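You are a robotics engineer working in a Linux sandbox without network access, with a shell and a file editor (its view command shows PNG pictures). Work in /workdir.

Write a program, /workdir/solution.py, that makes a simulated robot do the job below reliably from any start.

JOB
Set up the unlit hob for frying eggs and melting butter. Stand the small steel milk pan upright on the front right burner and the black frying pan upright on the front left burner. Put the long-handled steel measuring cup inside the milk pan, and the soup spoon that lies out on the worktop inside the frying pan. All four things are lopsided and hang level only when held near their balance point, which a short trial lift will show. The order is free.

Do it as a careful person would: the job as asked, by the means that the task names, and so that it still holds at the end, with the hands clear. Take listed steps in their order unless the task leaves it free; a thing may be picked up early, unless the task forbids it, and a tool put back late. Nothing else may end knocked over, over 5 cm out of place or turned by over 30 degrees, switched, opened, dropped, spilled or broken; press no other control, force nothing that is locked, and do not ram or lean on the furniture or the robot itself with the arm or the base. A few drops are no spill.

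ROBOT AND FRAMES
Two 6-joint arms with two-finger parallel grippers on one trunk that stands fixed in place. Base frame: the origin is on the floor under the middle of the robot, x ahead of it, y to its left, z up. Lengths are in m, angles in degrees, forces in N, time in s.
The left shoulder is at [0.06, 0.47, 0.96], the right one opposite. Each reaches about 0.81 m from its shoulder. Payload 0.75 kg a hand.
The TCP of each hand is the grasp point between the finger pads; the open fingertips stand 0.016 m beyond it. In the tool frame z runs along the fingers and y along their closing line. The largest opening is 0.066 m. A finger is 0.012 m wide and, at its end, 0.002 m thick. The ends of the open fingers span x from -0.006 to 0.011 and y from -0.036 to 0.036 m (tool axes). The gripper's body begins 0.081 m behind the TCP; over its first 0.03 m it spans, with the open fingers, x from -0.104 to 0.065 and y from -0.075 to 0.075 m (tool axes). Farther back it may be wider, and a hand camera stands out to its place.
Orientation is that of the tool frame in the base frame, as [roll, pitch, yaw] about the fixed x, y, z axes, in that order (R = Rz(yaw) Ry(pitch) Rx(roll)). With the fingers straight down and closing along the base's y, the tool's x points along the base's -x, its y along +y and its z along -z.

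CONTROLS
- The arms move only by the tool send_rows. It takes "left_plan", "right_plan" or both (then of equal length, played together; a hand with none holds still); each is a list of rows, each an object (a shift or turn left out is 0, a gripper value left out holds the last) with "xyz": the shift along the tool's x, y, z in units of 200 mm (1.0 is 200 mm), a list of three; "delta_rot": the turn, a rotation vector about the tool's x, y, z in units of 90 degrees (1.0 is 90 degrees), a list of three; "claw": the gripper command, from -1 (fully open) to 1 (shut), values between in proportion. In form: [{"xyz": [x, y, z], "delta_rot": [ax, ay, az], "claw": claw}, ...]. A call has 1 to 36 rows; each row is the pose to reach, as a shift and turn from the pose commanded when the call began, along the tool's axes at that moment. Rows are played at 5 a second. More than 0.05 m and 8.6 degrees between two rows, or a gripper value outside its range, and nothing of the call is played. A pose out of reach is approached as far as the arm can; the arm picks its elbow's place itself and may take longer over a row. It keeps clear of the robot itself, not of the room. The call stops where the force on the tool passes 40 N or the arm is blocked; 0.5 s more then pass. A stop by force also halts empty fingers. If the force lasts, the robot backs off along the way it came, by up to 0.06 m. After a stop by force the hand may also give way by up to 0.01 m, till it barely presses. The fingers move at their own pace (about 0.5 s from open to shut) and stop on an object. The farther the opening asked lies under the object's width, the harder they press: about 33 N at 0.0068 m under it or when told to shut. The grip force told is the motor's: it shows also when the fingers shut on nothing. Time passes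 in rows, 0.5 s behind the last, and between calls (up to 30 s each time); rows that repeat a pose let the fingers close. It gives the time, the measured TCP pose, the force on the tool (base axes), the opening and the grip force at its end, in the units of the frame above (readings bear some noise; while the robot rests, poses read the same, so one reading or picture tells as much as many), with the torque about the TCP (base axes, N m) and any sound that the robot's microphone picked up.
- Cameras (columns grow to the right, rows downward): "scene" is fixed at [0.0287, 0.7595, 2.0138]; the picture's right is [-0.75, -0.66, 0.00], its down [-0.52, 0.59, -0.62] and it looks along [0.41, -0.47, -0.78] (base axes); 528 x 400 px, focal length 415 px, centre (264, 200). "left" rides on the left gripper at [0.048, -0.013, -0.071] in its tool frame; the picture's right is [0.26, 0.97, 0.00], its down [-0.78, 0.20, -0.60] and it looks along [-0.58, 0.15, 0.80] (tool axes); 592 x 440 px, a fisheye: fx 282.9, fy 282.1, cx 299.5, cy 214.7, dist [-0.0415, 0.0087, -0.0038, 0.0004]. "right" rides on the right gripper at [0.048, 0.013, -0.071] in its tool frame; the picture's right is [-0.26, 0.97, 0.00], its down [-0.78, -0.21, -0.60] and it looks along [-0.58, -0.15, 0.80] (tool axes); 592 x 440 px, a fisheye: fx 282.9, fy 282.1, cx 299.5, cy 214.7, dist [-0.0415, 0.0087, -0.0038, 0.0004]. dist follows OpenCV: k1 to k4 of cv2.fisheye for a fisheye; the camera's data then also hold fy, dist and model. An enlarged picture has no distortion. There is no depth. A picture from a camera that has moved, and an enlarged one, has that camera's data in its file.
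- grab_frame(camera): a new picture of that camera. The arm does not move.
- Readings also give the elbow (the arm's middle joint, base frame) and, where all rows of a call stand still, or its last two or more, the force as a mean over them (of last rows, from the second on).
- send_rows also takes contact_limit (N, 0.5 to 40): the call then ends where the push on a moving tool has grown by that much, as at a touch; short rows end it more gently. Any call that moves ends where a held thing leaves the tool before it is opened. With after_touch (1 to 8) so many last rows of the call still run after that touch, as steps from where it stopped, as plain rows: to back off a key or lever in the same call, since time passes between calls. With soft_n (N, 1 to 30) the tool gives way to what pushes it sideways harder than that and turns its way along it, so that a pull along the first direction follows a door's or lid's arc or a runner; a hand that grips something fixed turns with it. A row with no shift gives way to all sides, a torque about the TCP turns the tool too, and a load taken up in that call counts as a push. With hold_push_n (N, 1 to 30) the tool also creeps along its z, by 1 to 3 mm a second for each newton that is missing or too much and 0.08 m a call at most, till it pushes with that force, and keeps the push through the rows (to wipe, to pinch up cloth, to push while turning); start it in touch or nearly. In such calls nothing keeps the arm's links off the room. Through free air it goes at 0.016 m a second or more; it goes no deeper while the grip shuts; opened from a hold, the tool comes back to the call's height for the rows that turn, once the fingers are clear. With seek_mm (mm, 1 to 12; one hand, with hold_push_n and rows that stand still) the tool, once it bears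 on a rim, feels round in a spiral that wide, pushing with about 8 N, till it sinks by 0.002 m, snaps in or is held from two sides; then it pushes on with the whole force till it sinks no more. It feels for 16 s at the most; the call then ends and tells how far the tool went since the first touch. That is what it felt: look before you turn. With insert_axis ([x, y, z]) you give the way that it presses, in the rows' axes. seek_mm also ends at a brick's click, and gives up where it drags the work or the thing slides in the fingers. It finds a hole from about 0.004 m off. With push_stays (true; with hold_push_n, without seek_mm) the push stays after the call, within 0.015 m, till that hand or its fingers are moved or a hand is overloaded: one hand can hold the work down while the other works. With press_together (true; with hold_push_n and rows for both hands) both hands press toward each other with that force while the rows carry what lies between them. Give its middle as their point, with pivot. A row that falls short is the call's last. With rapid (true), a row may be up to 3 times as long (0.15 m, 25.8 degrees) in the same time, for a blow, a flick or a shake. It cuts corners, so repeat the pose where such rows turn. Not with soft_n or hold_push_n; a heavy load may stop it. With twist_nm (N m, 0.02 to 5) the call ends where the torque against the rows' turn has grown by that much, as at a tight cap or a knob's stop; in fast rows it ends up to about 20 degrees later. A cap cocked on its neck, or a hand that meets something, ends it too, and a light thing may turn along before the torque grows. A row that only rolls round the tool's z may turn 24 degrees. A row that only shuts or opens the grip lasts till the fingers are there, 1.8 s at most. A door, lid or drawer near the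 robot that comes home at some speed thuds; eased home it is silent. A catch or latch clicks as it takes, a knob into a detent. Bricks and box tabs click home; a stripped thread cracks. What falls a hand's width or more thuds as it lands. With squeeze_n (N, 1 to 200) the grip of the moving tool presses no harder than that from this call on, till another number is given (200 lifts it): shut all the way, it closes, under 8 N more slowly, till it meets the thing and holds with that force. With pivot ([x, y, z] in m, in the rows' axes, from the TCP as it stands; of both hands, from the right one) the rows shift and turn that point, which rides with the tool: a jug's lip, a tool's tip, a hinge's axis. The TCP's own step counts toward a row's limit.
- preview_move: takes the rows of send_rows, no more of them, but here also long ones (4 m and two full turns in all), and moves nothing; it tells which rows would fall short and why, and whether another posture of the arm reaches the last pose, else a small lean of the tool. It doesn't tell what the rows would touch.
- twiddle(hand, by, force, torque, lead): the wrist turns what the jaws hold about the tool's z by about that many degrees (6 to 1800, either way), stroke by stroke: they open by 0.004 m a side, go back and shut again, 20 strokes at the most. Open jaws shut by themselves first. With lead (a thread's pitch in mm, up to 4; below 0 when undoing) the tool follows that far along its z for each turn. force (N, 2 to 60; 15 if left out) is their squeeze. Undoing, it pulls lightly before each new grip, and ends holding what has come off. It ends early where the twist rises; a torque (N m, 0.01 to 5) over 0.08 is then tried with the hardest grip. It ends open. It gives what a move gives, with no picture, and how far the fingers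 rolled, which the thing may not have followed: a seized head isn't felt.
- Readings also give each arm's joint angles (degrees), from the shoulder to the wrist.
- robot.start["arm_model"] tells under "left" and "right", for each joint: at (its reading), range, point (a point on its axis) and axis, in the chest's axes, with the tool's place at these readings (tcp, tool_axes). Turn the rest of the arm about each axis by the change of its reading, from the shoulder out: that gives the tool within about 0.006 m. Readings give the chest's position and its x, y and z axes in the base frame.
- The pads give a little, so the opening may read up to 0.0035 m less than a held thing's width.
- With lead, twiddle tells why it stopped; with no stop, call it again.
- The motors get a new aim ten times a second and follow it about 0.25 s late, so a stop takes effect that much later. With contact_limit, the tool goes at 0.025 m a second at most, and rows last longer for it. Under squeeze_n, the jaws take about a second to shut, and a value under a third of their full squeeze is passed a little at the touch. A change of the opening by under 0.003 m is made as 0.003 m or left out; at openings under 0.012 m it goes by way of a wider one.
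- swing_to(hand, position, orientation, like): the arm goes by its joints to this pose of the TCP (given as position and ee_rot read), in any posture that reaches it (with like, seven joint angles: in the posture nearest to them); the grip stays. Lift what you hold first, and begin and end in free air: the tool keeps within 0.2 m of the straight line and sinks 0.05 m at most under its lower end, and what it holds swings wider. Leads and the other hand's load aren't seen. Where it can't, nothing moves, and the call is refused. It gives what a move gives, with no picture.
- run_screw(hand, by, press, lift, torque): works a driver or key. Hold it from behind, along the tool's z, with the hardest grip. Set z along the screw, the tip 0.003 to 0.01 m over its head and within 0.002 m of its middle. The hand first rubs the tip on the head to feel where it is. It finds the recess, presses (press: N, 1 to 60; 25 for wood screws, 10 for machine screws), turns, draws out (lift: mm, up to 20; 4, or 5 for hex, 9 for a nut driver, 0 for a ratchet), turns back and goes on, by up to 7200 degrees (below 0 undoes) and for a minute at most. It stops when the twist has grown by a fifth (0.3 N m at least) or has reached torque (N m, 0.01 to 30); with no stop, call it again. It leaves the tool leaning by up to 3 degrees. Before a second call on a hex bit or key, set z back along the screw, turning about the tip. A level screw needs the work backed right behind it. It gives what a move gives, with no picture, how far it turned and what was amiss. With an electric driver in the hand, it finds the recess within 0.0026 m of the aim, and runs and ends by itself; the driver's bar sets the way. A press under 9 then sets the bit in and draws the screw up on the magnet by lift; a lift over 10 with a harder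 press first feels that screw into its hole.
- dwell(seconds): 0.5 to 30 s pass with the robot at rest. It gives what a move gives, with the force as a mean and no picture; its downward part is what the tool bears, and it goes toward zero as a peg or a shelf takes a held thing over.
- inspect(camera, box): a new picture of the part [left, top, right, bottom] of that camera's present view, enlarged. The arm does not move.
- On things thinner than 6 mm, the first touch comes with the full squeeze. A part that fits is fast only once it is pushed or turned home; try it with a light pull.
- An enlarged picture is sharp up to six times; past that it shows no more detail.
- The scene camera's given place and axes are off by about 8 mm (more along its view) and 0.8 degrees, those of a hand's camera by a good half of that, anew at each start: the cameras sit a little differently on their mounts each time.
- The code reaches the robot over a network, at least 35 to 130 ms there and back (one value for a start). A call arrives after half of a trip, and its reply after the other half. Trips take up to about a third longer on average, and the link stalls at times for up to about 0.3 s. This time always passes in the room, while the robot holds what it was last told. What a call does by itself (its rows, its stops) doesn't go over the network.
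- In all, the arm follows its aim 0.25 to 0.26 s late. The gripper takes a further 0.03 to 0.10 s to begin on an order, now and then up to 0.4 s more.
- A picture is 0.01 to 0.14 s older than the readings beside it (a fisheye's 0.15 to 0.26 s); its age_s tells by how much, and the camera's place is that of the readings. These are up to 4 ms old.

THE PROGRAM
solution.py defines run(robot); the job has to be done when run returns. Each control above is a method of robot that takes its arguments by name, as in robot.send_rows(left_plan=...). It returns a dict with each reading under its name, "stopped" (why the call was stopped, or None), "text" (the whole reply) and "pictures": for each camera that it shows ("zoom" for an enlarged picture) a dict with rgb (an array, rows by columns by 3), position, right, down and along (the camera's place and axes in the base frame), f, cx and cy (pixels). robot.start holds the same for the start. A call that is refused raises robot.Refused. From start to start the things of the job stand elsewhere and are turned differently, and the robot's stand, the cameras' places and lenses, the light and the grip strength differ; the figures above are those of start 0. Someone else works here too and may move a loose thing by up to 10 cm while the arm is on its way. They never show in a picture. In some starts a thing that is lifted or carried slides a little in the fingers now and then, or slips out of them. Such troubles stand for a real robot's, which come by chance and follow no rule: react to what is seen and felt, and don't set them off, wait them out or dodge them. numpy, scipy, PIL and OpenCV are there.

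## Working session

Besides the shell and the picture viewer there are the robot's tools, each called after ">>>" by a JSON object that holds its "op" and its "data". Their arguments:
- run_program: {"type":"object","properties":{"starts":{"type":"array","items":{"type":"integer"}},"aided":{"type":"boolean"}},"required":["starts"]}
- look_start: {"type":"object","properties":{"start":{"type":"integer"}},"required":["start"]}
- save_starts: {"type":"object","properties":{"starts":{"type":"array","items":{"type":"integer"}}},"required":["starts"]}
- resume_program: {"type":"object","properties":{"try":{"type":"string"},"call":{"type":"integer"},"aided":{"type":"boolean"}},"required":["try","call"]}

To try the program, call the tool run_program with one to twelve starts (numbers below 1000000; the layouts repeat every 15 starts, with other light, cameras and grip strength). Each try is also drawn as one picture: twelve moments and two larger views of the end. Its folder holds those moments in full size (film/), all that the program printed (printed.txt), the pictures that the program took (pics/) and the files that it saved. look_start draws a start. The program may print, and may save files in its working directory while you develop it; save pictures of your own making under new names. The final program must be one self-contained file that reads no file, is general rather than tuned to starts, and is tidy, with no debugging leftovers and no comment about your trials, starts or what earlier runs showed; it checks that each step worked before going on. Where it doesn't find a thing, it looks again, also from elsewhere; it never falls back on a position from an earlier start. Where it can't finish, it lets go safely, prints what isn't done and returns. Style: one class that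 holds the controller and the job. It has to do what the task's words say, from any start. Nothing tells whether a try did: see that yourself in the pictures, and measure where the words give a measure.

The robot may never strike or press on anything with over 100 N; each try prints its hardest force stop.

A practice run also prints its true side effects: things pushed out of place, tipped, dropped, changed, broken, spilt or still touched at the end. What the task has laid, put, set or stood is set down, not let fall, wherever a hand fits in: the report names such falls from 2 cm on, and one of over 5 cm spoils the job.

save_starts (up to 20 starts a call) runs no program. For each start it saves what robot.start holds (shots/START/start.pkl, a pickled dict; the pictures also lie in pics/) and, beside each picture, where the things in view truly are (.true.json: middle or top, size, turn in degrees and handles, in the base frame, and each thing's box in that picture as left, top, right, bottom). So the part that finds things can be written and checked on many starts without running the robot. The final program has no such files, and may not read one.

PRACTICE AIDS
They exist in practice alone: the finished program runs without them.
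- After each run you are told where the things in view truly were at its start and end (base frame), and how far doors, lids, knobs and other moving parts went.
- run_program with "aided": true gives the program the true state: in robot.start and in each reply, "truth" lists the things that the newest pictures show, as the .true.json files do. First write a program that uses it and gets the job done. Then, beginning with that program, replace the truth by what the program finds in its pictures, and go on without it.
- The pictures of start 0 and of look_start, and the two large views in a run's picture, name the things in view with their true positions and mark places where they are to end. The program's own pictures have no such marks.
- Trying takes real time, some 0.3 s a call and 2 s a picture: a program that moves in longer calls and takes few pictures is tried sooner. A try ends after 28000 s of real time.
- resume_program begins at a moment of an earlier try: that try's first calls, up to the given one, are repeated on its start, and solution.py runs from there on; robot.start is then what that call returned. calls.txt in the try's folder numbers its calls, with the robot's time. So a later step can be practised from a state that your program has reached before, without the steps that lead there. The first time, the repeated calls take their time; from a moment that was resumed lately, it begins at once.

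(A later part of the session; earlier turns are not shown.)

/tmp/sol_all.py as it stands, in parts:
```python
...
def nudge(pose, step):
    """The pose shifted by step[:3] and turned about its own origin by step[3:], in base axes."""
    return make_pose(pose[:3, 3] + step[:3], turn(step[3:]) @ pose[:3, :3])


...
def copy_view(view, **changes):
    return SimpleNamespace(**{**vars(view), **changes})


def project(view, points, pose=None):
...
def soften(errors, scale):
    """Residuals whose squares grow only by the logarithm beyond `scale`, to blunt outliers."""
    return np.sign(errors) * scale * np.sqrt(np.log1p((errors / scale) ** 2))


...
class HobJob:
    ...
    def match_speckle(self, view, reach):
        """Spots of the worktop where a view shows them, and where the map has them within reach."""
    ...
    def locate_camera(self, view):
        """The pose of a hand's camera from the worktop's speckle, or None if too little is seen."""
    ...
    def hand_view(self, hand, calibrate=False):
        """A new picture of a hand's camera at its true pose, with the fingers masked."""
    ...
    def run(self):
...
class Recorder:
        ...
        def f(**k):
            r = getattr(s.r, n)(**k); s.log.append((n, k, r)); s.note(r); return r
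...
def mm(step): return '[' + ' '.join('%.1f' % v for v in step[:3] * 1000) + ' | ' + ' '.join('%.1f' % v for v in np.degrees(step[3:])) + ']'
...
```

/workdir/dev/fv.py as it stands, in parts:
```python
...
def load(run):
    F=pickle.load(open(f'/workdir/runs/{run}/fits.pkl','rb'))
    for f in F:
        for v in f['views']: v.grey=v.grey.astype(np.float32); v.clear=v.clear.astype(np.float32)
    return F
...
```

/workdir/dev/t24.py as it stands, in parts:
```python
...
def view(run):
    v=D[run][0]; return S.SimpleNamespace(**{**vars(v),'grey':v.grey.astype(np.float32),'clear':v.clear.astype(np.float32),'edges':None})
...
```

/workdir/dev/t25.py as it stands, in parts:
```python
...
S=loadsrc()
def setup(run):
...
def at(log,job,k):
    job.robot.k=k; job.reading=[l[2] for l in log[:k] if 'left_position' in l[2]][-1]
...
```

```bash
cd /workdir/dev; cat > t26.py <<'E'
from t25 import *
import cv2
def loc(job,view):
    slack, best = np.r_[[0.02] * 3, [0.06] * 3], np.zeros(6); st=[]
    def errors(trial): return S.project(view, mapped[agree], S.nudge(view.pose, trial * slack)) - pixels[agree]
    def misfit(trial): return np.r_[2 * S.soften(errors(trial).ravel(), 0.7), trial]
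    for reach in (36, 6, 3):
        guess = S.copy_view(view, pose=S.nudge(view.pose, best * slack))
        seen, mapped = job.match_speckle(guess, reach)
        if len(seen) < 6: return st+[len(seen)]
        _, inl = cv2.estimateAffine2D(1000 * seen[:, :2], 1000 * mapped[:, :2], ransacReprojThreshold=4, maxIters=5000)
        agree, pixels = inl.ravel() > 0, S.project(guess, seen); st.append('%d/%d'%(agree.sum(),len(seen)))
        best = S.least_squares(misfit, best).x
    e=np.linalg.norm(errors(best), axis=1)
    return st+['good %d med %.2f'%((e<1).sum(),np.median(e)),S.mm(best*slack)]
def one(run):
    log,job=setup(run); F={f['n']:f for f in pickle.load(open(f'/workdir/runs/{run}/fits.pkl','rb')) if f['kind']=='track'}; out=[]; last=None
    for k,(n,a,r) in enumerate(log[:130]):
        if n=='grab_frame' and a['camera']=='left':
            h=a['camera']; f=F.get(k+1) or F.get(k)
            if log[k-1][0]=='swing_to':
                at(log,job,k); m=len(job.fixes[h]); v=job.hand_view(h); st=loc(job,v); job.hand_view(h,True)
                if len(job.fixes[h])==m or '51' in run: out.append((run[-7:],k,'survey',st))
            elif f and log[k+2][0]=='send_rows' and f['hand'][2,3]>0.95 and abs(f['prior'][2,3]-.91)<.01 and last!=f['name']:
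                last=f['name']; at(log,job,k); v=job.hand_view(h)
                if job.locate_camera(v) is None: out.append((run[-7:],k,last[:2],loc(job,v)))
    if '51' in run: cv2.imwrite('/tmp/map.png',np.clip(128+60*job.speckle_map[:450,800:1500],0,255).astype(np.uint8)[::-1,::-1])
    return out
if __name__=='__main__':
    for r in Pool(2).imap(one,['013_start41','013_start39','014_start45','014_start47','014_start49','014_start51','014_start52','011_start30']):
        for x in r: print(*x)
E
time python3 t26.py; python3 - <<'E'
import pickle,cv2,numpy as np
log=pickle.load(open('/workdir/runs/014_start51/log.pkl','rb'))
ims=[cv2.resize(r['pictures']['left']['rgb'][...,::-1],None,fx=.7,fy=.7) for n,a,r in log[:23] if n=='grab_frame' and a['camera']=='left']
m=cv2.cvtColor(cv2.resize(cv2.imread('/tmp/map.png',0),ims[0].shape[1::-1],interpolation=cv2.INTER_AREA),cv2.COLOR_GRAY2BGR)
cv2.imwrite('/tmp/v.png',np.vstack([np.hstack(ims[:3]),np.hstack(ims[3:5]+[m])]))
E
```

```text
start41 20 survey ['101/158', '126/140', '121/121', 'good 59 med 1.02', '[-0.7 -0.0 -8.5 | 1.0 -0.8 -0.0]']
start41 30 fr ['53/81', '55/56', '47/56', 'good 18 med 1.37', '[-1.6 -5.7 -5.2 | 1.6 -0.1 1.3]']
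start41 88 so ['39/52', '41/42', '41/41', 'good 39 med 0.17', '[0.5 -1.9 -0.6 | -0.2 -0.2 -0.1]']
start39 20 survey ['147/201', '162/169', '162/169', 'good 94 med 0.82', '[-0.7 3.0 -7.4 | 0.6 -0.7 -0.2]']
start39 29 fr ['73/90', '75/80', '71/77', 'good 29 med 1.14', '[-2.9 0.1 -3.6 | 1.0 0.5 1.4]']
start45 20 survey ['115/155', '116/121', '108/122', 'good 71 med 0.77', '[-1.1 -0.1 -7.0 | 1.1 -0.6 0.2]']
start47 22 survey ['144/174', '147/156', '143/149', 'good 82 med 0.91', '[3.5 -4.7 -1.1 | 0.5 0.9 -0.1]']
start49 20 survey ['133/182', '143/160', '157/159', 'good 102 med 0.69', '[-1.2 2.3 -7.4 | 1.1 -0.5 0.1]']
start49 30 fr ['52/86', '62/72', '49/49', 'good 24 med 1.06', '[4.8 -2.7 -4.5 | 0.9 -0.2 0.5]']
start51 14 survey ['179/215', '189/191', '159/159', 'good 156 med 0.17', '[14.3 9.8 -6.3 | -0.5 -0.8 -1.5]']
start51 16 survey ['119/146', '134/138', '135/135', 'good 128 med 0.24', '[3.0 -3.2 2.8 | 0.9 0.1 0.3]']
start51 18 survey ['119/172', '145/167', '137/145', 'good 90 med 0.78', '[-4.4 -10.7 -1.6 | 0.7 1.3 0.6]']
start51 20 survey ['83/133', '94/107', '102/102', 'good 52 med 0.98', '[-1.1 6.3 -6.9 | 0.5 -1.5 -0.7]']
start51 22 survey ['142/168', '131/155', '137/139', 'good 89 med 0.78', '[-9.9 9.9 -4.9 | 1.3 -0.6 0.2]']
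start51 30 fr ['62/75', '45/59', '55/58', 'good 22 med 1.20', '[0.5 -0.2 -5.7 | 2.1 -0.2 0.8]']
start51 85 so ['18/35', '37/37', '36/36', 'good 22 med 0.41', '[-8.5 12.7 2.0 | 2.0 0.3 0.9]']
start52 22 survey ['123/150', '116/124', '104/109', 'good 33 med 1.24', '[-1.7 4.5 0.7 | -1.2 -0.7 0.9]']
start52 30 fr ['44/57', '34/40', '30/31', 'good 28 med 0.23', '[-0.8 6.8 -4.9 | -0.2 0.6 0.6]']
start30 22 survey ['110/121', '87/112', '107/107', 'good 50 med 1.16', '[-4.2 2.4 -3.1 | -0.3 -0.3 1.1]']
start30 29 fr ['44/61', '37/41', '34/43', 'good 10 med 1.57', '[-4.7 -4.0 -11.1 | 1.7 -0.1 3.2]']
real	0m26.951s
user	0m50.007s
sys	0m2.311s
```

View /tmp/v.png

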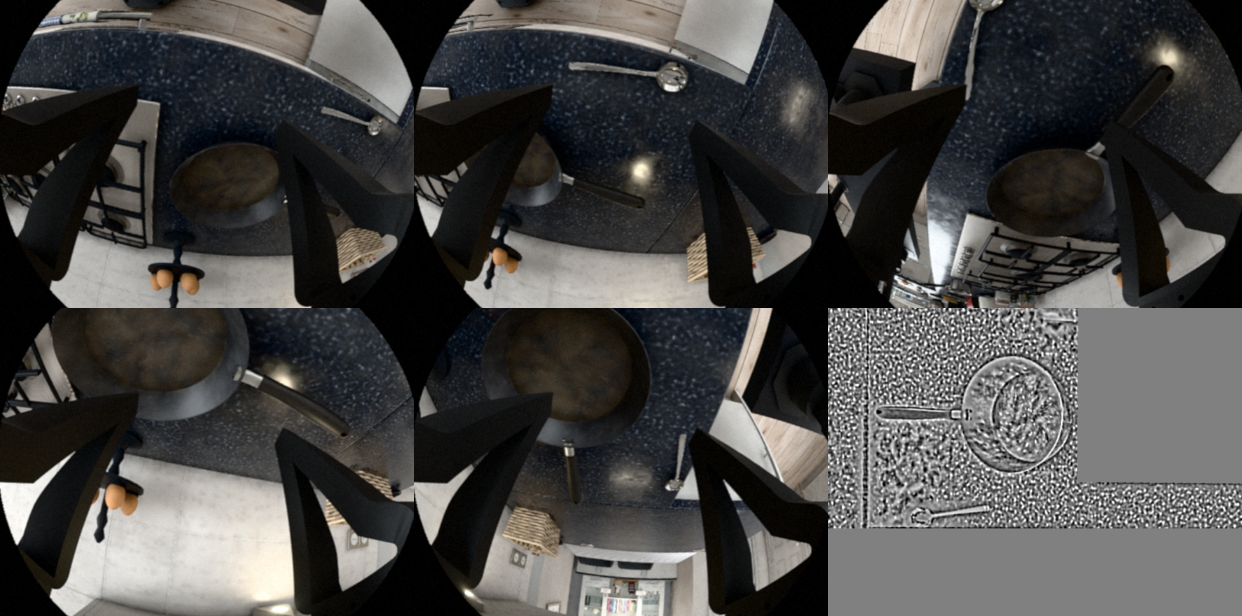

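```bash
cd /workdir; ls; wc -l src/*; cat build.sh final.sh
```

```text
__pycache__
build.sh
dev
final.sh
old
pics
runs
shots
solution.py
src
start0
summ.py
  503 src/a_geom.py
  231 src/a_plan.py
  257 src/b_core.py
   97 src/c_plan.py
  384 src/d_job.py
   26 src/dev_tools.py
    4 src/e_run.py
   19 src/exp1.py
   55 src/exp2.py
   28 src/provoke.py
   73 src/trace.py
 1677 total
#!/bin/bash
cd /workdir/src
cat a_geom.py a_plan.py b_core.py c_plan.py d_job.py dev_tools.py trace.py "$@" > ../solution.py
python3 -m pyflakes ../solution.py 2>/dev/null | head; python3 -c "import sys; sys.path.insert(0,'..'); import solution"
#!/bin/bash
cd /workdir/src; cat a_geom.py a_plan.py b_core.py c_plan.py d_job.py e_run.py > ../solution.py; cd ..; python3 -c "import solution"; md5sum solution.py
```

```bash
cd /workdir; cat src/a_geom.py src/a_plan.py
```

```text
"""Sets up the hob: the two pans go onto the front burners, the cup and the spoon into them.

The scene camera is calibrated on the hob's grate and maps the worktop's speckle. The hand
cameras locate themselves on that map, which calibrates each arm. Things are found by fitting
outline models to the pictures' edges: before they are gripped, while they hang in the hand
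and after they are set down. Poses are 4 x 4 matrices in the base frame, in metres.
"""
from itertools import product
from types import SimpleNamespace

import cv2
import numpy as np
from scipy.ndimage import map_coordinates, maximum_filter, maximum_filter1d
from scipy.optimize import least_squares
from scipy.spatial.transform import Rotation

WORKTOP = 0.910           # height of the worktop
GRATE = 0.957             # height of the pan supports
BURNER_SPAN = 0.225       # from the hob's middle line to a front burner
HOB_PLATE = (-0.175, 0.335, 0.345)    # front, back and half width, from between the front burners
COUNTER_FRONT = -0.275    # the worktop's front edge, from the same place

SIDE = {"left": 1, "right": -1}
SHOULDER = {"left": np.array([0.06, 0.47, 0.96]), "right": np.array([0.06, -0.47, 0.96])}
ARM_LINK = 0.303          # upper arm, and forearm
HAND_LENGTH = 0.200       # from the wrist to the TCP
FRICTION = np.radians([0, 0.7, 0.2, 0, 0, 0])    # the least lead that each joint needs to turn
EASY_POSTURE = [0, 0, 0, 90, 0, 90, 0]           # joint angles with the elbow up
ROW_UNITS = np.r_[[0.2] * 3, [np.pi / 2] * 3]    # of a row's shift and turn
ROW_RATE = 5              # rows a second
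FINGERTIP = 0.016         # beyond the TCP
FULL_OPENING = 0.066
# Sections of a finger, tip first: z, x range, and y range outward from its inner face.
FINGER = ((0.018, (-0.004, 0.011), (-0.002, 0.004)), (-0.006, (-0.008, 0.014), (-0.002, 0.016)),
          (-0.030, (-0.012, 0.016), (-0.002, 0.028)), (-0.045, (-0.014, 0.020), (-0.002, 0.042)),
          (-0.065, (-0.017, 0.021), (-0.002, 0.044)), (-0.085, (-0.020, 0.022), (-0.002, 0.045)))

MAP_STEP = 0.0015
MAP_CORNER = np.array([0.12, -1.20])
MAP_SIZE = (600, 1600)
UP = np.array([0.0, 0.0, 1.0])

# Each thing is a round bowl with a handle along +x; its origin lies under the bowl's middle.
# rim and floor: (radius, height). handle: (x, height, half width, half thickness) along it.
SHAPES = {
    "frying pan": dict(rim=(0.1227, 0.043), floor=(0.097, 0.004), handle=(
        (0.145, 0.042, 0.0098, 0.007), (0.190, 0.051, 0.0117, 0.008),
        (0.230, 0.059, 0.0133, 0.009), (0.268, 0.066, 0.0129, 0.009))),
    "milk pan": dict(rim=(0.0694, 0.0713), floor=(0.065, 0.003), handle=(
        (0.090, 0.056, 0.0110, 0.009), (0.130, 0.068, 0.0123, 0.010),
        (0.170, 0.079, 0.0150, 0.012), (0.205, 0.090, 0.0140, 0.012))),
    "measuring cup": dict(rim=(0.040, 0.052), floor=(0.0358, 0.0015), handle=(
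        (0.046, 0.0513, 0.0088, 0.0005), (0.080, 0.0514, 0.0087, 0.0005),
        (0.116, 0.0516, 0.0105, 0.0005))),
    "soup spoon": dict(rim=(0.0233, 0.0145), floor=None, handle=(
        (0.028, 0.0160, 0.0032, 0.001), (0.050, 0.0170, 0.0030, 0.001),
        (0.085, 0.0102, 0.0044, 0.001), (0.115, 0.0040, 0.0055, 0.001),
        (0.148, 0.0015, 0.0062, 0.001))),
}
RIM, FLOOR, HANDLE = 0, 1, 2
# Scores of an outline on the pictures' edges.
TRACKED = 0.25            # enough for a thing that is expected right there
FOUND = 0.42              # enough for one that may be anywhere
CERTAIN = 0.55            # no other pose needs to be tried

# The play of a fit along and about three axes: a thing that stands, leans, or hangs in the fingers.
RESTING = (0.02, 0.02, 1e-6, 1e-6, 1e-6, 0.2)
RELATIVE = (0.01, 0.01, 0.001, 1e-6, 1e-6, 0.1)
LEANING = (0.01, 0.01, 0.005, 0.1, 0.1, 0.2)
HANGING = (0.0017, 0.001, 0.0013, 0.018, 0.04, 0.035)
# How a thing may have shifted in the fingers: slid down, drooped or twisted (degrees).
TWISTS = [(0, 0, twist) for twist in (0, 5, -5, 10, -10)]
SLIPS = [(0, 12, 0), (0, -12, 0), (0.012, 0, 0), (0.024, 0, 0),
         (0, 25, 0), (0, -25, 0), (0, 40, 0), (0, -40, 0)]


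# ---------------------------------------------------------------- poses

def make_pose(position=(0, 0, 0), rotation=np.eye(3)):
    pose = np.eye(4)
    pose[:3, :3], pose[:3, 3] = rotation, position
    return pose


def turn(vector):
    return Rotation.from_rotvec(vector).as_matrix()


def level_pose(x, y, z, yaw):
    return make_pose((x, y, z), turn(yaw * UP))


def apply(pose, points):
    return np.asarray(points) @ pose[:3, :3].T + pose[:3, 3]


def nudge(pose, step):
    """The pose shifted by step[:3] and turned about its own origin by step[3:], in base axes."""
    return make_pose(pose[:3, 3] + step[:3], turn(step[3:]) @ pose[:3, :3])


def gap(start, end):
    """The step that nudges start onto end."""
    spin = Rotation.from_matrix(end[:3, :3] @ start[:3, :3].T).as_rotvec()
    return np.r_[end[:3, 3] - start[:3, 3], spin]


def step_lengths(poses, radius):
    """How far each pose is from the next, with a turn counted at this radius."""
    steps = np.array([gap(a, b) for a, b in zip(poses, poses[1:])])
    shifts, turns = np.linalg.norm(steps[:, :3], axis=1), np.linalg.norm(steps[:, 3:], axis=1)
    return np.maximum(shifts, radius * turns)


def raised(pose, height):
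    return nudge(pose, np.r_[height * UP, 0, 0, 0])


def backed(pose, distance):
    """A hand's pose drawn back along its fingers."""
    return pose @ make_pose(-distance * UP)


def unit(vectors):
    return vectors / (np.linalg.norm(vectors, axis=-1, keepdims=True) + 1e-12)


def heading(angle):
    return np.array([np.cos(angle), np.sin(angle), 0.0])


def yaw_of(pose):
    return np.arctan2(pose[1, 0], pose[0, 0])


def tilt_of(pose):
    """How far a thing leans from upright, in degrees."""
    return np.degrees(np.arccos(np.clip(pose[2, 2], -1, 1)))


def hand_pose(position, yaw=0.0, lean=0.0):
    """Fingers down, the camera facing `yaw`, the fingers leaning that way by `lean` (degrees)."""
    angles = [180, lean, 180 + yaw]
    return make_pose(position, Rotation.from_euler("xyz", angles, degrees=True).as_matrix())


# ---------------------------------------------------------------- pictures

def make_view(picture):
    """A picture as log brightness, with its camera and a mask of the usable pixels."""
    u, _, vt = np.linalg.svd(np.array([picture[k] for k in ("right", "down", "along")]).T)
    grey = np.log(picture["rgb"].astype(np.float32).mean(axis=2) + 12)
    clear = np.zeros(grey.shape, np.float32)
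    clear[3:-3, 3:-3] = 1
    return SimpleNamespace(
        pose=make_pose(picture["position"], u @ vt), grey=grey, clear=clear, edges=None,
        focal=np.array([picture["f"], picture.get("fy", picture["f"])]),
        centre=np.array([picture["cx"], picture["cy"]]) - 0.5,
        dist=picture["dist"] if picture.get("model") == "fisheye" else None)


def copy_view(view, **changes):
    return SimpleNamespace(**{**vars(view), **changes})


def project(view, points, pose=None):
    pose = view.pose if pose is None else pose
    local = (np.asarray(points) - pose[:3, 3]) @ pose[:3, :3]
    if view.dist is None:
        scale = 1 / np.maximum(local[..., 2], 1e-3)
    else:
        radius = np.hypot(local[..., 0], local[..., 1]) + 1e-9
        angle = np.arctan2(radius, local[..., 2])
        scale = angle * np.polyval(np.r_[view.dist[::-1], 1], angle ** 2) / radius
    return local[..., :2] * scale[..., None] * view.focal + view.centre


def sample(image, pixels):
    return map_coordinates(image, [pixels[..., 1], pixels[..., 0]], order=1)


def blur(image, sigma):
    return cv2.GaussianBlur(image, (0, 0), sigma)


def plan_view(view, corner, size, step, plane):
    """The view as seen from above on a plane (rows along x), and where it is usable."""
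    axes = [corner[k] + step * (np.arange(2 * size[k]) - 0.5) / 2 for k in (0, 1)]
    x, y = np.meshgrid(*axes, indexing="ij")
    pixels = project(view, apply(plane, np.dstack([x, y, np.zeros_like(x)]))).astype(np.float32)
    grey = cv2.remap(view.grey, pixels, None, cv2.INTER_LINEAR, borderMode=cv2.BORDER_REPLICATE)
    clear = cv2.remap(view.clear, pixels, None, cv2.INTER_LINEAR)
    return [cv2.resize(image, (size[1], size[0]), interpolation=cv2.INTER_AREA)
            for image in (grey, clear)]


def speckle(view, corner, size):
    """The worktop's fine pattern in plan view, with even contrast."""
    grey, clear = plan_view(view, corner, size, MAP_STEP, make_pose(WORKTOP * UP))
    detail = blur(grey, 1.0) - blur(grey, 3.0)
    return clear * detail / np.sqrt(blur(detail ** 2, 5.0) + 0.015 ** 2)


def vertex(before, peak, after):
    """Where a parabola through three values is highest, in steps from the middle one."""
    return 0.5 * (before - after) / np.minimum(before - 2 * peak + after, -1e-6)


def best_shift(area, patch):
    """Where a patch lies in a larger area, in cells from its middle; None if nowhere."""
    scores = cv2.matchTemplate(area, patch, cv2.TM_CCOEFF_NORMED)
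    _, peak, _, (j, i) = cv2.minMaxLoc(scores)
    if peak < 0.45 or min(i, j) == 0 or max(i, j) == len(scores) - 1:
        return None
    fine = vertex(*scores[i - 1:i + 2, j]), vertex(*scores[i, j - 1:j + 2])
    return np.array([i, j]) + fine - len(scores) // 2


def edge_field(grey, sigma):
    """Cosine and sine of twice the gradient's angle; both fade where there is no edge."""
    smooth = blur(grey, sigma)
    across = cv2.Sobel(smooth, cv2.CV_32F, 1, 0) / 8
    down = cv2.Sobel(smooth, cv2.CV_32F, 0, 1) / 8
    power = across ** 2 + down ** 2 + 0.012 ** 2
    return (across ** 2 - down ** 2) / power, 2 * across * down / power


def hide(view, points):
    """Masks the part of a view that the hull of these points covers."""
    pixels = np.clip(project(view, points), -5000, 5000).astype(np.int32)
    cv2.fillConvexPoly(view.clear, cv2.convexHull(pixels), 0)


def finger_sections(opening):
    """Corners of both fingers in the tool frame, by finger and section."""
    return np.array([[[(x, side * (opening / 2 + y), z) for x in xs for y in ys]
                      for z, xs, ys in FINGER] for side in (-1, 1)])


# ---------------------------------------------------------------- outline models

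def make_outline(pieces):
    """Joins (points, tangents, signed half width, half thickness, part) pieces."""
    points, tangents = (np.vstack([piece[k] for piece in pieces]) for k in (0, 1))
    width, thickness, part = (
        np.concatenate([np.broadcast_to(piece[k], len(piece[0])) for piece in pieces])
        for k in (2, 3, 4))
    return SimpleNamespace(points=points, tangents=tangents, width=width, thickness=thickness,
                           part=part, rim=None)


def bar(start, end, widths, thicknesses, count):
    """The two edges of a bar, or the single one of a bar without width."""
    share = (np.arange(count) + 0.5) / count
    points = np.array(start) + np.outer(share, np.subtract(end, start))
    tangents = np.tile(unit(np.subtract(end, start)), (count, 1))
    width, thickness = (np.interp(share, (0, 1), ends) for ends in (widths, thicknesses))
    return [(points, tangents, side * width, thickness, HANDLE)
            for side in ((-1, 1) if width.any() else (1,))]


def circle(radius, height, count=24):
    angles = np.linspace(0, 2 * np.pi, count, endpoint=False)
    return np.c_[radius * np.cos(angles), radius * np.sin(angles), np.full(count, height)]


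def thing_outline(shape):
    pieces = []
    for part, ring, count in ((RIM, shape["rim"], 72), (FLOOR, shape["floor"], 36)):
        if ring:
            points = circle(*ring, count)
            pieces.append((points, unit(np.cross(UP, points)), 0.0, 0.0, part))
    for a, b in zip(shape["handle"], shape["handle"][1:]):
        pieces += bar((a[0], 0, a[1]), (b[0], 0, b[1]), (a[2], b[2]), (a[3], b[3]), 8)
    outline = make_outline(pieces)
    outline.rim = shape["rim"]
    return outline


def hob_outline():
    """The bars of the pan supports and the edges of the plate, from between the front burners."""
    front, _, half = HOB_PLATE
    frame, arm, plate = (0.0333, 0.0046), (0.0420, 0.0052), (0.0072, 0.0)    # height, radius
    lines = [(-0.063, -0.08, -0.063, 0.08, frame), (-0.05, 0, 0.05, 0, arm), (0.2, 0, 0.28, 0, arm),
             (front, -0.32, front, 0.32, plate)]
    for s in (-1, 1):
        y = s * BURNER_SPAN
        lines += [(-0.105, s * 0.145, -0.105, s * 0.305, frame),
                  (-0.085, s * 0.3265, 0.2, s * 0.3265, frame),
                  (0.125, s * 0.07, 0.125, s * 0.095, arm),
                  (-0.165, s * half, -0.12, s * half, plate)]
        for x in (0.0, 0.215):
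            lines += [(x, y - 0.09, x, y - 0.05, arm), (x, y + 0.05, x, y + 0.09, arm),
                      (x - 0.09, y, x - 0.05, y, arm), (x + 0.05, y, x + 0.085, y, arm)]
    pieces = []
    for x0, y0, x1, y1, (z, radius) in lines:
        count = int(np.hypot(x1 - x0, y1 - y0) / 0.012) + 2
        pieces += bar((x0, y0, z), (x1, y1, z), (radius, radius), (radius, radius), count)
    return make_outline(pieces)


def silhouette(view, outline, pose, camera=None):
    """Pixels and normals of an outline at this pose, and which of its points can be seen."""
    camera = view.pose if camera is None else camera
    points = outline.points
    sight = (camera[:3, 3] - pose[:3, 3]) @ pose[:3, :3] - points
    aside = unit(np.cross(outline.tangents, sight))
    upright = aside[:, 2] ** 2
    half = np.sqrt(outline.width ** 2 * (1 - upright) + outline.thickness ** 2 * upright)
    edge = points + aside * (half * np.sign(outline.width))[:, None]
    pixels = project(view, apply(pose, edge), camera)
    along = unit(project(view, apply(pose, edge + 1e-4 * outline.tangents), camera) - pixels)
    seen = sample(view.clear, pixels) > 0.5
    if outline.rim:
        radius, height = outline.rim
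        rise = (height - points[:, 2]) / np.maximum(sight[:, 2], 1e-3)
        inside = np.linalg.norm((points + sight * rise[:, None])[:, :2], axis=1) < radius - 0.004
        seen &= inside | (outline.part != FLOOR)
    return pixels, np.c_[-along[:, 1], along[:, 0]], seen


def nearest_edges(view, pixels, normals, reach):
    """The strongest edge within `reach` pixels along each normal, and its strength."""
    offsets = np.arange(-reach - 1, reach + 1.01, 0.5)
    lines = pixels[:, None] + normals[:, None] * offsets[:, None]
    along = np.c_[normals[:, 1], -normals[:, 0]][:, None]
    profile = np.mean([sample(view.grey, lines + k * along) for k in range(-3, 4)], axis=0)
    slope, offsets = np.abs(profile[:, 3:] - profile[:, :-3]), offsets[:-3] + 0.75
    best = (slope * np.exp(-0.5 * (offsets / reach) ** 2)).argmax(axis=1)
    best, index = np.clip(best, 1, len(offsets) - 2), np.arange(len(best))
    before, peak, after = (slope[index, best + k] for k in (-1, 0, 1))
    fine = np.clip(0.5 * vertex(before, peak, after), -0.5, 0.5)
    return pixels + normals * (offsets[best] + fine)[:, None], peak


def edge_support(view, outline, pose):
< truncated lines 337-433 >
...est along the edges."""
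    poses = [place @ make_pose(rotation=turn(yaw * UP) @ turn([0, -pitch, 0]))
             for yaw in np.radians(np.arange(0, 360, 2))]
    return max(poses, key=lambda pose: sum(
        edge_support(view, outline, pose)[0][outline.part == HANDLE].sum() for view in views))


def search_outline(views, shape, outline, low, high, planes, pitch=0.0):
    """The likeliest poses of a thing on these planes between two corners, with their scores."""
    rings = [ring for plane in planes for ring in ring_candidates(views, shape, low, high, plane)]
    rings.sort(key=lambda ring: -ring[0])
    guesses = [point_handle(views, outline, place, pitch)
               for _, place in rings[:8 + len(planes) // 3]]
    guesses.sort(key=lambda pose: -match_score(views, outline, pose))
    fits = []
    for guess in guesses[:3 + len(planes) // 15]:
        if tilt_of(guess) < 1:
            pose, handicap = fit_outline(views, outline, guess, RESTING, (4, 2.5, 2)), 0.0
        else:
            pose, handicap = fit_outline(views, outline, guess, LEANING), 0.06
        fits.append((match_score(views, outline, pose) - handicap, pose))
    return fits


def spot_hob(view, bars, scale):
    """The pose at which the hob's bars, enlarged by `scale`, best cover a view's dark ridges."""
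    step, corner, size, half = 0.004, np.array([0.1, -0.8]), (280, 400), 105
    grey, _ = plan_view(view, corner, size, step, make_pose((GRATE - 0.008) * UP))
    ridges = np.clip(blur(grey, 3.0) - blur(grey, 1.0), -0.15, 0.15)
    matches = []
    for yaw in np.radians(np.arange(-10, 10.1, 1.0)):
        cells = apply(level_pose(0, 0, 0, yaw), scale * bars)[:, :2] / step
        template = np.zeros((2 * half + 1, 2 * half + 1), np.float32)
        template[tuple((cells.round().astype(int) + half).T)] = 1
        _, score, _, (j, i) = cv2.minMaxLoc(cv2.matchTemplate(ridges, template, cv2.TM_CCORR))
        matches.append((score, *(corner + step * (np.array([i, j]) + half)), yaw))
    _, x, y, yaw = max(matches)
    return level_pose(x, y, WORKTOP, yaw)


def fit_hob(view, outline, scale):
    """Fits the hob and the camera, from where the hob seems `scale` times its size.

    Gives the score of the fit, the camera's pose and the hob's.
    """
    bars = outline.points[outline.width > 0]
    spotted = spot_hob(view, bars, scale)
    seeming = project(view, apply(spotted, bars * (scale, scale, 1)))
    slack = np.r_[[0.008] * 3, [np.radians(0.8)] * 3, 0.1, 0.1, np.radians(2)]

    def unpack(trial):
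        *shift, x, y, yaw = trial * slack
        return nudge(view.pose, shift), level_pose(*spotted[:3, 3] + (x, y, 0), yaw)

    def coarse_misfit(trial):
        camera, hob = unpack(trial)
        return np.r_[0.3 * (project(view, apply(hob, bars), camera) - seeming).ravel(), trial]

    def misfit(trial):
        camera, hob = unpack(trial)
        errors = ((silhouette(view, outline, hob, camera)[0] - edges) * normals).sum(axis=1)
        return np.r_[2 * soften(errors * (strength > 0.1), reach / 4), trial]

    best = least_squares(coarse_misfit, np.r_[np.zeros(8), yaw_of(spotted) / slack[8]]).x
    for reach in (8, 5, 3, 2, 2):
        camera, hob = unpack(best)
        pixels, normals, _ = silhouette(view, outline, hob, camera)
        edges, strength = nearest_edges(view, pixels, normals, reach)
        best = least_squares(misfit, best).x
    camera, hob = unpack(best)
    return edge_support(copy_view(view, pose=camera), outline, hob)[0].mean(), camera, hob


# ---------------------------------------------------------------- reach, room and grasps

# What a hand or its load must keep off, in the hob's frame: x range, y range, top.
SUPPORTS = (-0.110, 0.335, -0.332, 0.332, GRATE - WORKTOP)
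HOB_BLOCKS = np.array([
    SUPPORTS,
    (-0.175, 0.335, -0.345, 0.345, 0.009),      # the plate
    (-0.160, -0.110, -0.160, 0.160, 0.032)])    # the knobs
BACK_BLOCKS = np.array([
    (0.180, 0.600, 0.300, 1.300, 0.250),        # the back of the worktop, where tall things stand
    (0.120, 0.600, -1.300, -0.360, 0.250),
    (0.055, 0.600, -1.300, -0.620, 0.300),
    (0.335, 0.600, -1.300, 1.300, 1.000)])      # the wall

# The hand that handles each thing, and the pan that each small thing goes into.
HAND = {"frying pan": "left", "soup spoon": "left", "milk pan": "right", "measuring cup": "right"}
HOLDER = {"soup spoon": "frying pan", "measuring cup": "milk pan"}
# How a small thing rests in its pan, as height and pitch: the cup's handle lies on the rim.
IN_PAN = {"soup spoon": (0.0, 0.0), "measuring cup": (0.0056, np.radians(9))}
# About where each thing balances, from its bowl's middle toward its handle.
BALANCE = {"frying pan": 0.045, "milk pan": 0.035, "measuring cup": 0.025, "soup spoon": 0.045}

# From where a hand looks over its side: x from the worktop's edge, y, z, yaw and lean.
SURVEY = ((0.0, 0.42, 1.14, 0, 0), (0.0, 0.70, 1.14, 0, 0), (0.11, 0.72, 1.11, -80, 0),
          (0.16, 0.60, 1.10, 0, 30), (0.14, 0.45, 1.12, 80, 15))

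STAND_OFF = 0.065             # from a grasp, where the hand stops to look
TRIAL_LIFT = 0.025            # its height, at which a load also arrives over its place
LEG = 0.04                    # a load is carried this far between two looks at it
MARGIN = 0.018                # and keeps this far from everything
LEVELLING = np.radians(12)    # the most that the hand turns to set a drooping load level
MOST_COST = 14.0              # of a plan that is still carried out


def things_of(hand):
    return [name for name in HAND if HAND[name] == hand]


def hop_height(name):
    """How high over its goal a thing arrives: clear of the support, or of its pan's rim."""
    return TRIAL_LIFT + (SHAPES[HOLDER[name]]["rim"][1] - 0.005 if name in HOLDER else 0)


def leaning_planes(hob, side):
    """The planes in which a thing may lean on the front, the corner or this side of the hob."""
    for (front, _, _, half, top), leans in zip(HOB_BLOCKS, (range(5, 41, 5), (5, 11))):
        corner = hob @ make_pose((front, side * half, top))
        for downhill in map(heading, side * np.radians(np.linspace(90, 180, 7))):
            for lean in np.radians(leans):
                tipped = corner @ make_pose(rotation=turn(lean * np.cross(UP, downhill)))
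                yield tipped @ np.linalg.inv(corner) @ make_pose((WORKTOP + top) * UP)


def ramp(value, low, high):
    return np.maximum((value - low) / (high - low), 0)


def angle_between(a, b):
    return np.degrees(np.arccos(np.clip((a * b).sum(axis=-1), -1, 1)))


def arm_axes(hand, poses):
    """For poses of the hand: the wrist from the shoulder, and the axes of the joints up to it."""
    pointing = poses[..., :3, 2]
    wrist = poses[..., :3, 3] - HAND_LENGTH * pointing - SHOULDER[hand]
    outward, across = unit(wrist), unit(np.cross(UP, wrist))
    bend = np.arccos(np.minimum(np.linalg.norm(wrist, axis=-1, keepdims=True) / (2 * ARM_LINK), 1))
    forearm = np.cos(bend) * outward - np.sin(bend) * np.cross(outward, across)
    return wrist, across, forearm, unit(np.cross(forearm, pointing))


def arm_strain(hand, poses):
    """How near each pose of the hand is to the arm's limits: 0 at ease, 1 at a limit."""
    wrist, across, forearm, hinge = arm_axes(hand, poses)
    pitch = angle_between(forearm, poses[..., :3, 2])
    return np.max([ramp(np.linalg.norm(wrist, axis=-1), 0.53, 0.595),
                   ramp(np.linalg.norm(wrist[..., :2], axis=-1), 0.22, 0.12),
                   ramp(pitch, 105, 122), ramp(pitch, 40, 15),
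                   ramp(angle_between(hinge, across), 50, 110),
                   ramp(angle_between(hinge, poses[..., :3, 1]), 120, 165)], axis=0)


def strain_cost(hand, poses):
    strain = arm_strain(hand, poses).max()
    return 1.5 * strain ** 2 + 3 * ramp(strain, 1.0, 1.15) if strain < 1.15 else np.inf


def error_model(hand, pose, camera=None):
    """The 6 x 15 matrix that turns an arm's errors into the error of its TCP, or of its camera."""
    wrist, across, forearm, hinge = arm_axes(hand, pose)
    point = (pose if camera is None else camera)[:3, 3] - SHOULDER[hand]
    joints = ((0, UP), (0, across), (wrist - ARM_LINK * forearm, across),
              (wrist, forearm), (wrist, hinge), (wrist, pose[:3, 2]))
    columns = np.array([np.r_[np.cross(axis, point - spot), axis] for spot, axis in joints]).T
    mount = np.kron(np.eye(2), pose[:3, :3]) * (camera is not None)
    return np.hstack([columns, mount, np.eye(6)[:, :3]])


def hand_points(opening):
    """Points on the fingers, the gripper's body and its camera, in the tool frame."""
    sections = finger_sections(opening)[:, :5]
    fingers = [(sections[:, :-1] + share * np.diff(sections, axis=1)).reshape(-1, 3)
               for share in (0, 0.25, 0.5, 0.75)]
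    body = [(x, y, z) for x in np.linspace(-0.104, 0.065, 10) for y in np.linspace(-0.075, 0.075, 9)
            for z in (-0.081, -0.111) if z > -0.1 or abs(y) > 0.07 or not -0.1 < x < 0.06]
    camera = [(x, y, z) for x, z in ((0.065, -0.058), (0.05, -0.069))
              for y in np.linspace(-0.035, 0.035, 6)]
    return np.vstack(fingers + [body, camera])


def approach_points(opening):
    """The hand's points all along the last stretch to a grasp."""
    return np.vstack([hand_points(opening) - back * UP for back in (0, 0.02, 0.04, 0.06)])


def thing_points(shape):
    """Points on the rim, the foot and the underside of the handle, in the thing's frame."""
    x, z, _, thickness = np.array(shape["handle"]).T
    along = np.linspace(x[0], x[-1] + 0.01, 12)
    foot = shape["floor"][0] if shape["floor"] else 0.005
    return np.vstack([circle(*shape["rim"], 36), circle(foot, 0, 36),
                      np.c_[along, np.zeros(12), np.interp(along, x, z - thickness)]])


def line_distance(points, corners):
    """From points in a plane to a chain of straight lines."""
    distances = []
    for start, end in zip(corners, corners[1:]):
        line = np.subtract(end, start)
        share = np.clip((points - start) @ line / (line @ line), 0, 1)
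        distances.append(np.linalg.norm(points - start - share[..., None] * line, axis=-1))
    return np.min(distances, axis=0)


def thing_distance(shape, pose, points):
    x, y, z = np.moveaxis(apply(np.linalg.inv(pose), points), -1, 0)
    foot = shape["floor"][0] if shape["floor"] else 0.005
    bowl = line_distance(np.stack([np.hypot(x, y), z], -1), [(0, 0), (foot, 0), shape["rim"]])
    handle = np.array(shape["handle"])
    spine = np.vstack([(shape["rim"][0], handle[0, 1]), handle[:, :2], handle[-1, :2] + (0.005, 0)])
    width, thickness = handle[:, 2:].max(axis=0)
    aside = np.maximum(np.abs(y) - width + thickness, 0)
    return np.minimum(bowl, np.hypot(line_distance(np.stack([x, z], -1), spine), aside) - thickness)


def block_distance(blocks, hob, points):
    """From points to the nearest of these blocks; negative inside."""
    x, y, z = np.moveaxis(apply(np.linalg.inv(hob), points)[..., None], -2, 0)
    x0, x1, y0, y1, top = blocks.T
    outside = np.array([np.maximum(x0 - x, x - x1), np.maximum(y0 - y, y - y1), z - top])
    distances = np.linalg.norm(np.maximum(outside, 0), axis=0) + np.minimum(outside.max(axis=0), 0)
    return distances.min(axis=-1)


def glide(start, end, spin, count):
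    """Poses along a straight line that turn by `spin` about the vertical on the way."""
    rest = gap(start, nudge(end, np.r_[0, 0, 0, -spin * UP]))
    shares = np.linspace(0, 1, count)[:, None]
    poses = np.tile(np.eye(4), (count, 1, 1))
    poses[:, :3, 3] = start[:3, 3] + shares * rest[:3]
    poses[:, :3, :3] = turn(shares * spin * UP) @ turn(shares * rest[3:]) @ start[:3, :3]
    return poses


def legs_of(way):
    """Splits a way into stretches of about one LEG."""
    lengths = step_lengths(way, 0.15)
    marks = (np.cumsum(lengths) - lengths / 2) // LEG
    return [way[1:][marks == mark] for mark in np.unique(marks)]


def spins_between(start, end):
    """The two ways round from one pose to another, as angles about the vertical."""
    (xx, xy), (yx, yy) = (end[:3, :3] @ start[:3, :3].T)[:2, :2]
    spin = np.arctan2(yx - xy, xx + yy)
    return spin, spin - np.copysign(2 * np.pi, spin)


def make_grasp(contact, axes, depth, openings, cost):
    """A grasp in the thing's frame whose fingertips reach `depth` beyond the point of contact.

    `openings` are those of the fingers as they come, as they hold and as they leave.
    """
    pose = make_pose(contact + (depth - FINGERTIP) * axes[:, 2], axes)
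    return SimpleNamespace(pose=pose, contact=contact, cost=cost,
                           opening=openings[0], width=openings[1], release=openings[2])


def wall_grasps(radius, height, slope, depth, release, azimuths, leans):
    """Pinches of a bowl's wall at these angles from the handle, leaning along the wall."""
    grasps, slope = [], np.radians(slope)
    for outward in map(heading, np.radians(azimuths)):
        down = -np.sin(slope) * outward - np.cos(slope) * UP
        contact = radius * outward + height * UP + (depth - 0.012) * down
        for closing in np.outer((-1, 1), np.cos(slope) * outward - np.sin(slope) * UP):
            axes = np.c_[np.cross(closing, down), closing, down]
            grasps += [make_grasp(contact, axes @ turn([0, -np.radians(lean), 0]), 0.012,
                                  (0.028, 0.003, release), abs(lean) / 100) for lean in leans]
    return grasps


def handle_grasps(x, height, width, depth, leans):
    """Pinches of a handle's edges, with the camera facing the bowl or the handle's end."""
    contact, openings = np.array([x, 0, height]), (0.038, width, width + 0.013)
    return [make_grasp(contact, hand_pose(contact, yaw, lean)[:3, :3], depth - abs(lean) / 7000,
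                       openings, abs(lean) / 100 + (yaw == 0) * 0.2)
            for yaw in (180, 0) for lean in leans]


def all_grasps():
    """For each thing, the grasps that the open hand can take without meeting the thing itself."""
    leans = (0, 15, 25, 35)
    grasps = {
        "frying pan": wall_grasps(0.1227, 0.043, 33, 0.036, 0.028,
                                  (-60, -45, -35, 35, 45, 60), (0,)),
        "milk pan": wall_grasps(0.067, 0.0713, 0, 0.042, 0.028,
                                (-150, -135, -50, 45, 60, 75, 90, 110, 130, 150, 180), leans),
        "measuring cup": [
            *wall_grasps(0.039, 0.052, 3, 0.026, 0.018, (-90, -70, -50, 50, 70, 90), leans),
            *handle_grasps(0.059, 0.0513, 0.017, 0.023, (-15, *leans)),
            *handle_grasps(0.100, 0.0515, 0.018, 0.023, (-15, *leans))],
        "soup spoon": handle_grasps(0.050, 0.017, 0.006, 0.014, leans),
    }
    for name, shape in SHAPES.items():
        for grasp in grasps[name]:
            grasp.lever = np.linalg.norm(grasp.contact[:2] - (BALANCE[name], 0))
        grasps[name] = [grasp for grasp in grasps[name] if thing_distance(
            shape, np.linalg.inv(grasp.pose), approach_points(grasp.opening)).min() > 0.002]
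    return grasps
```

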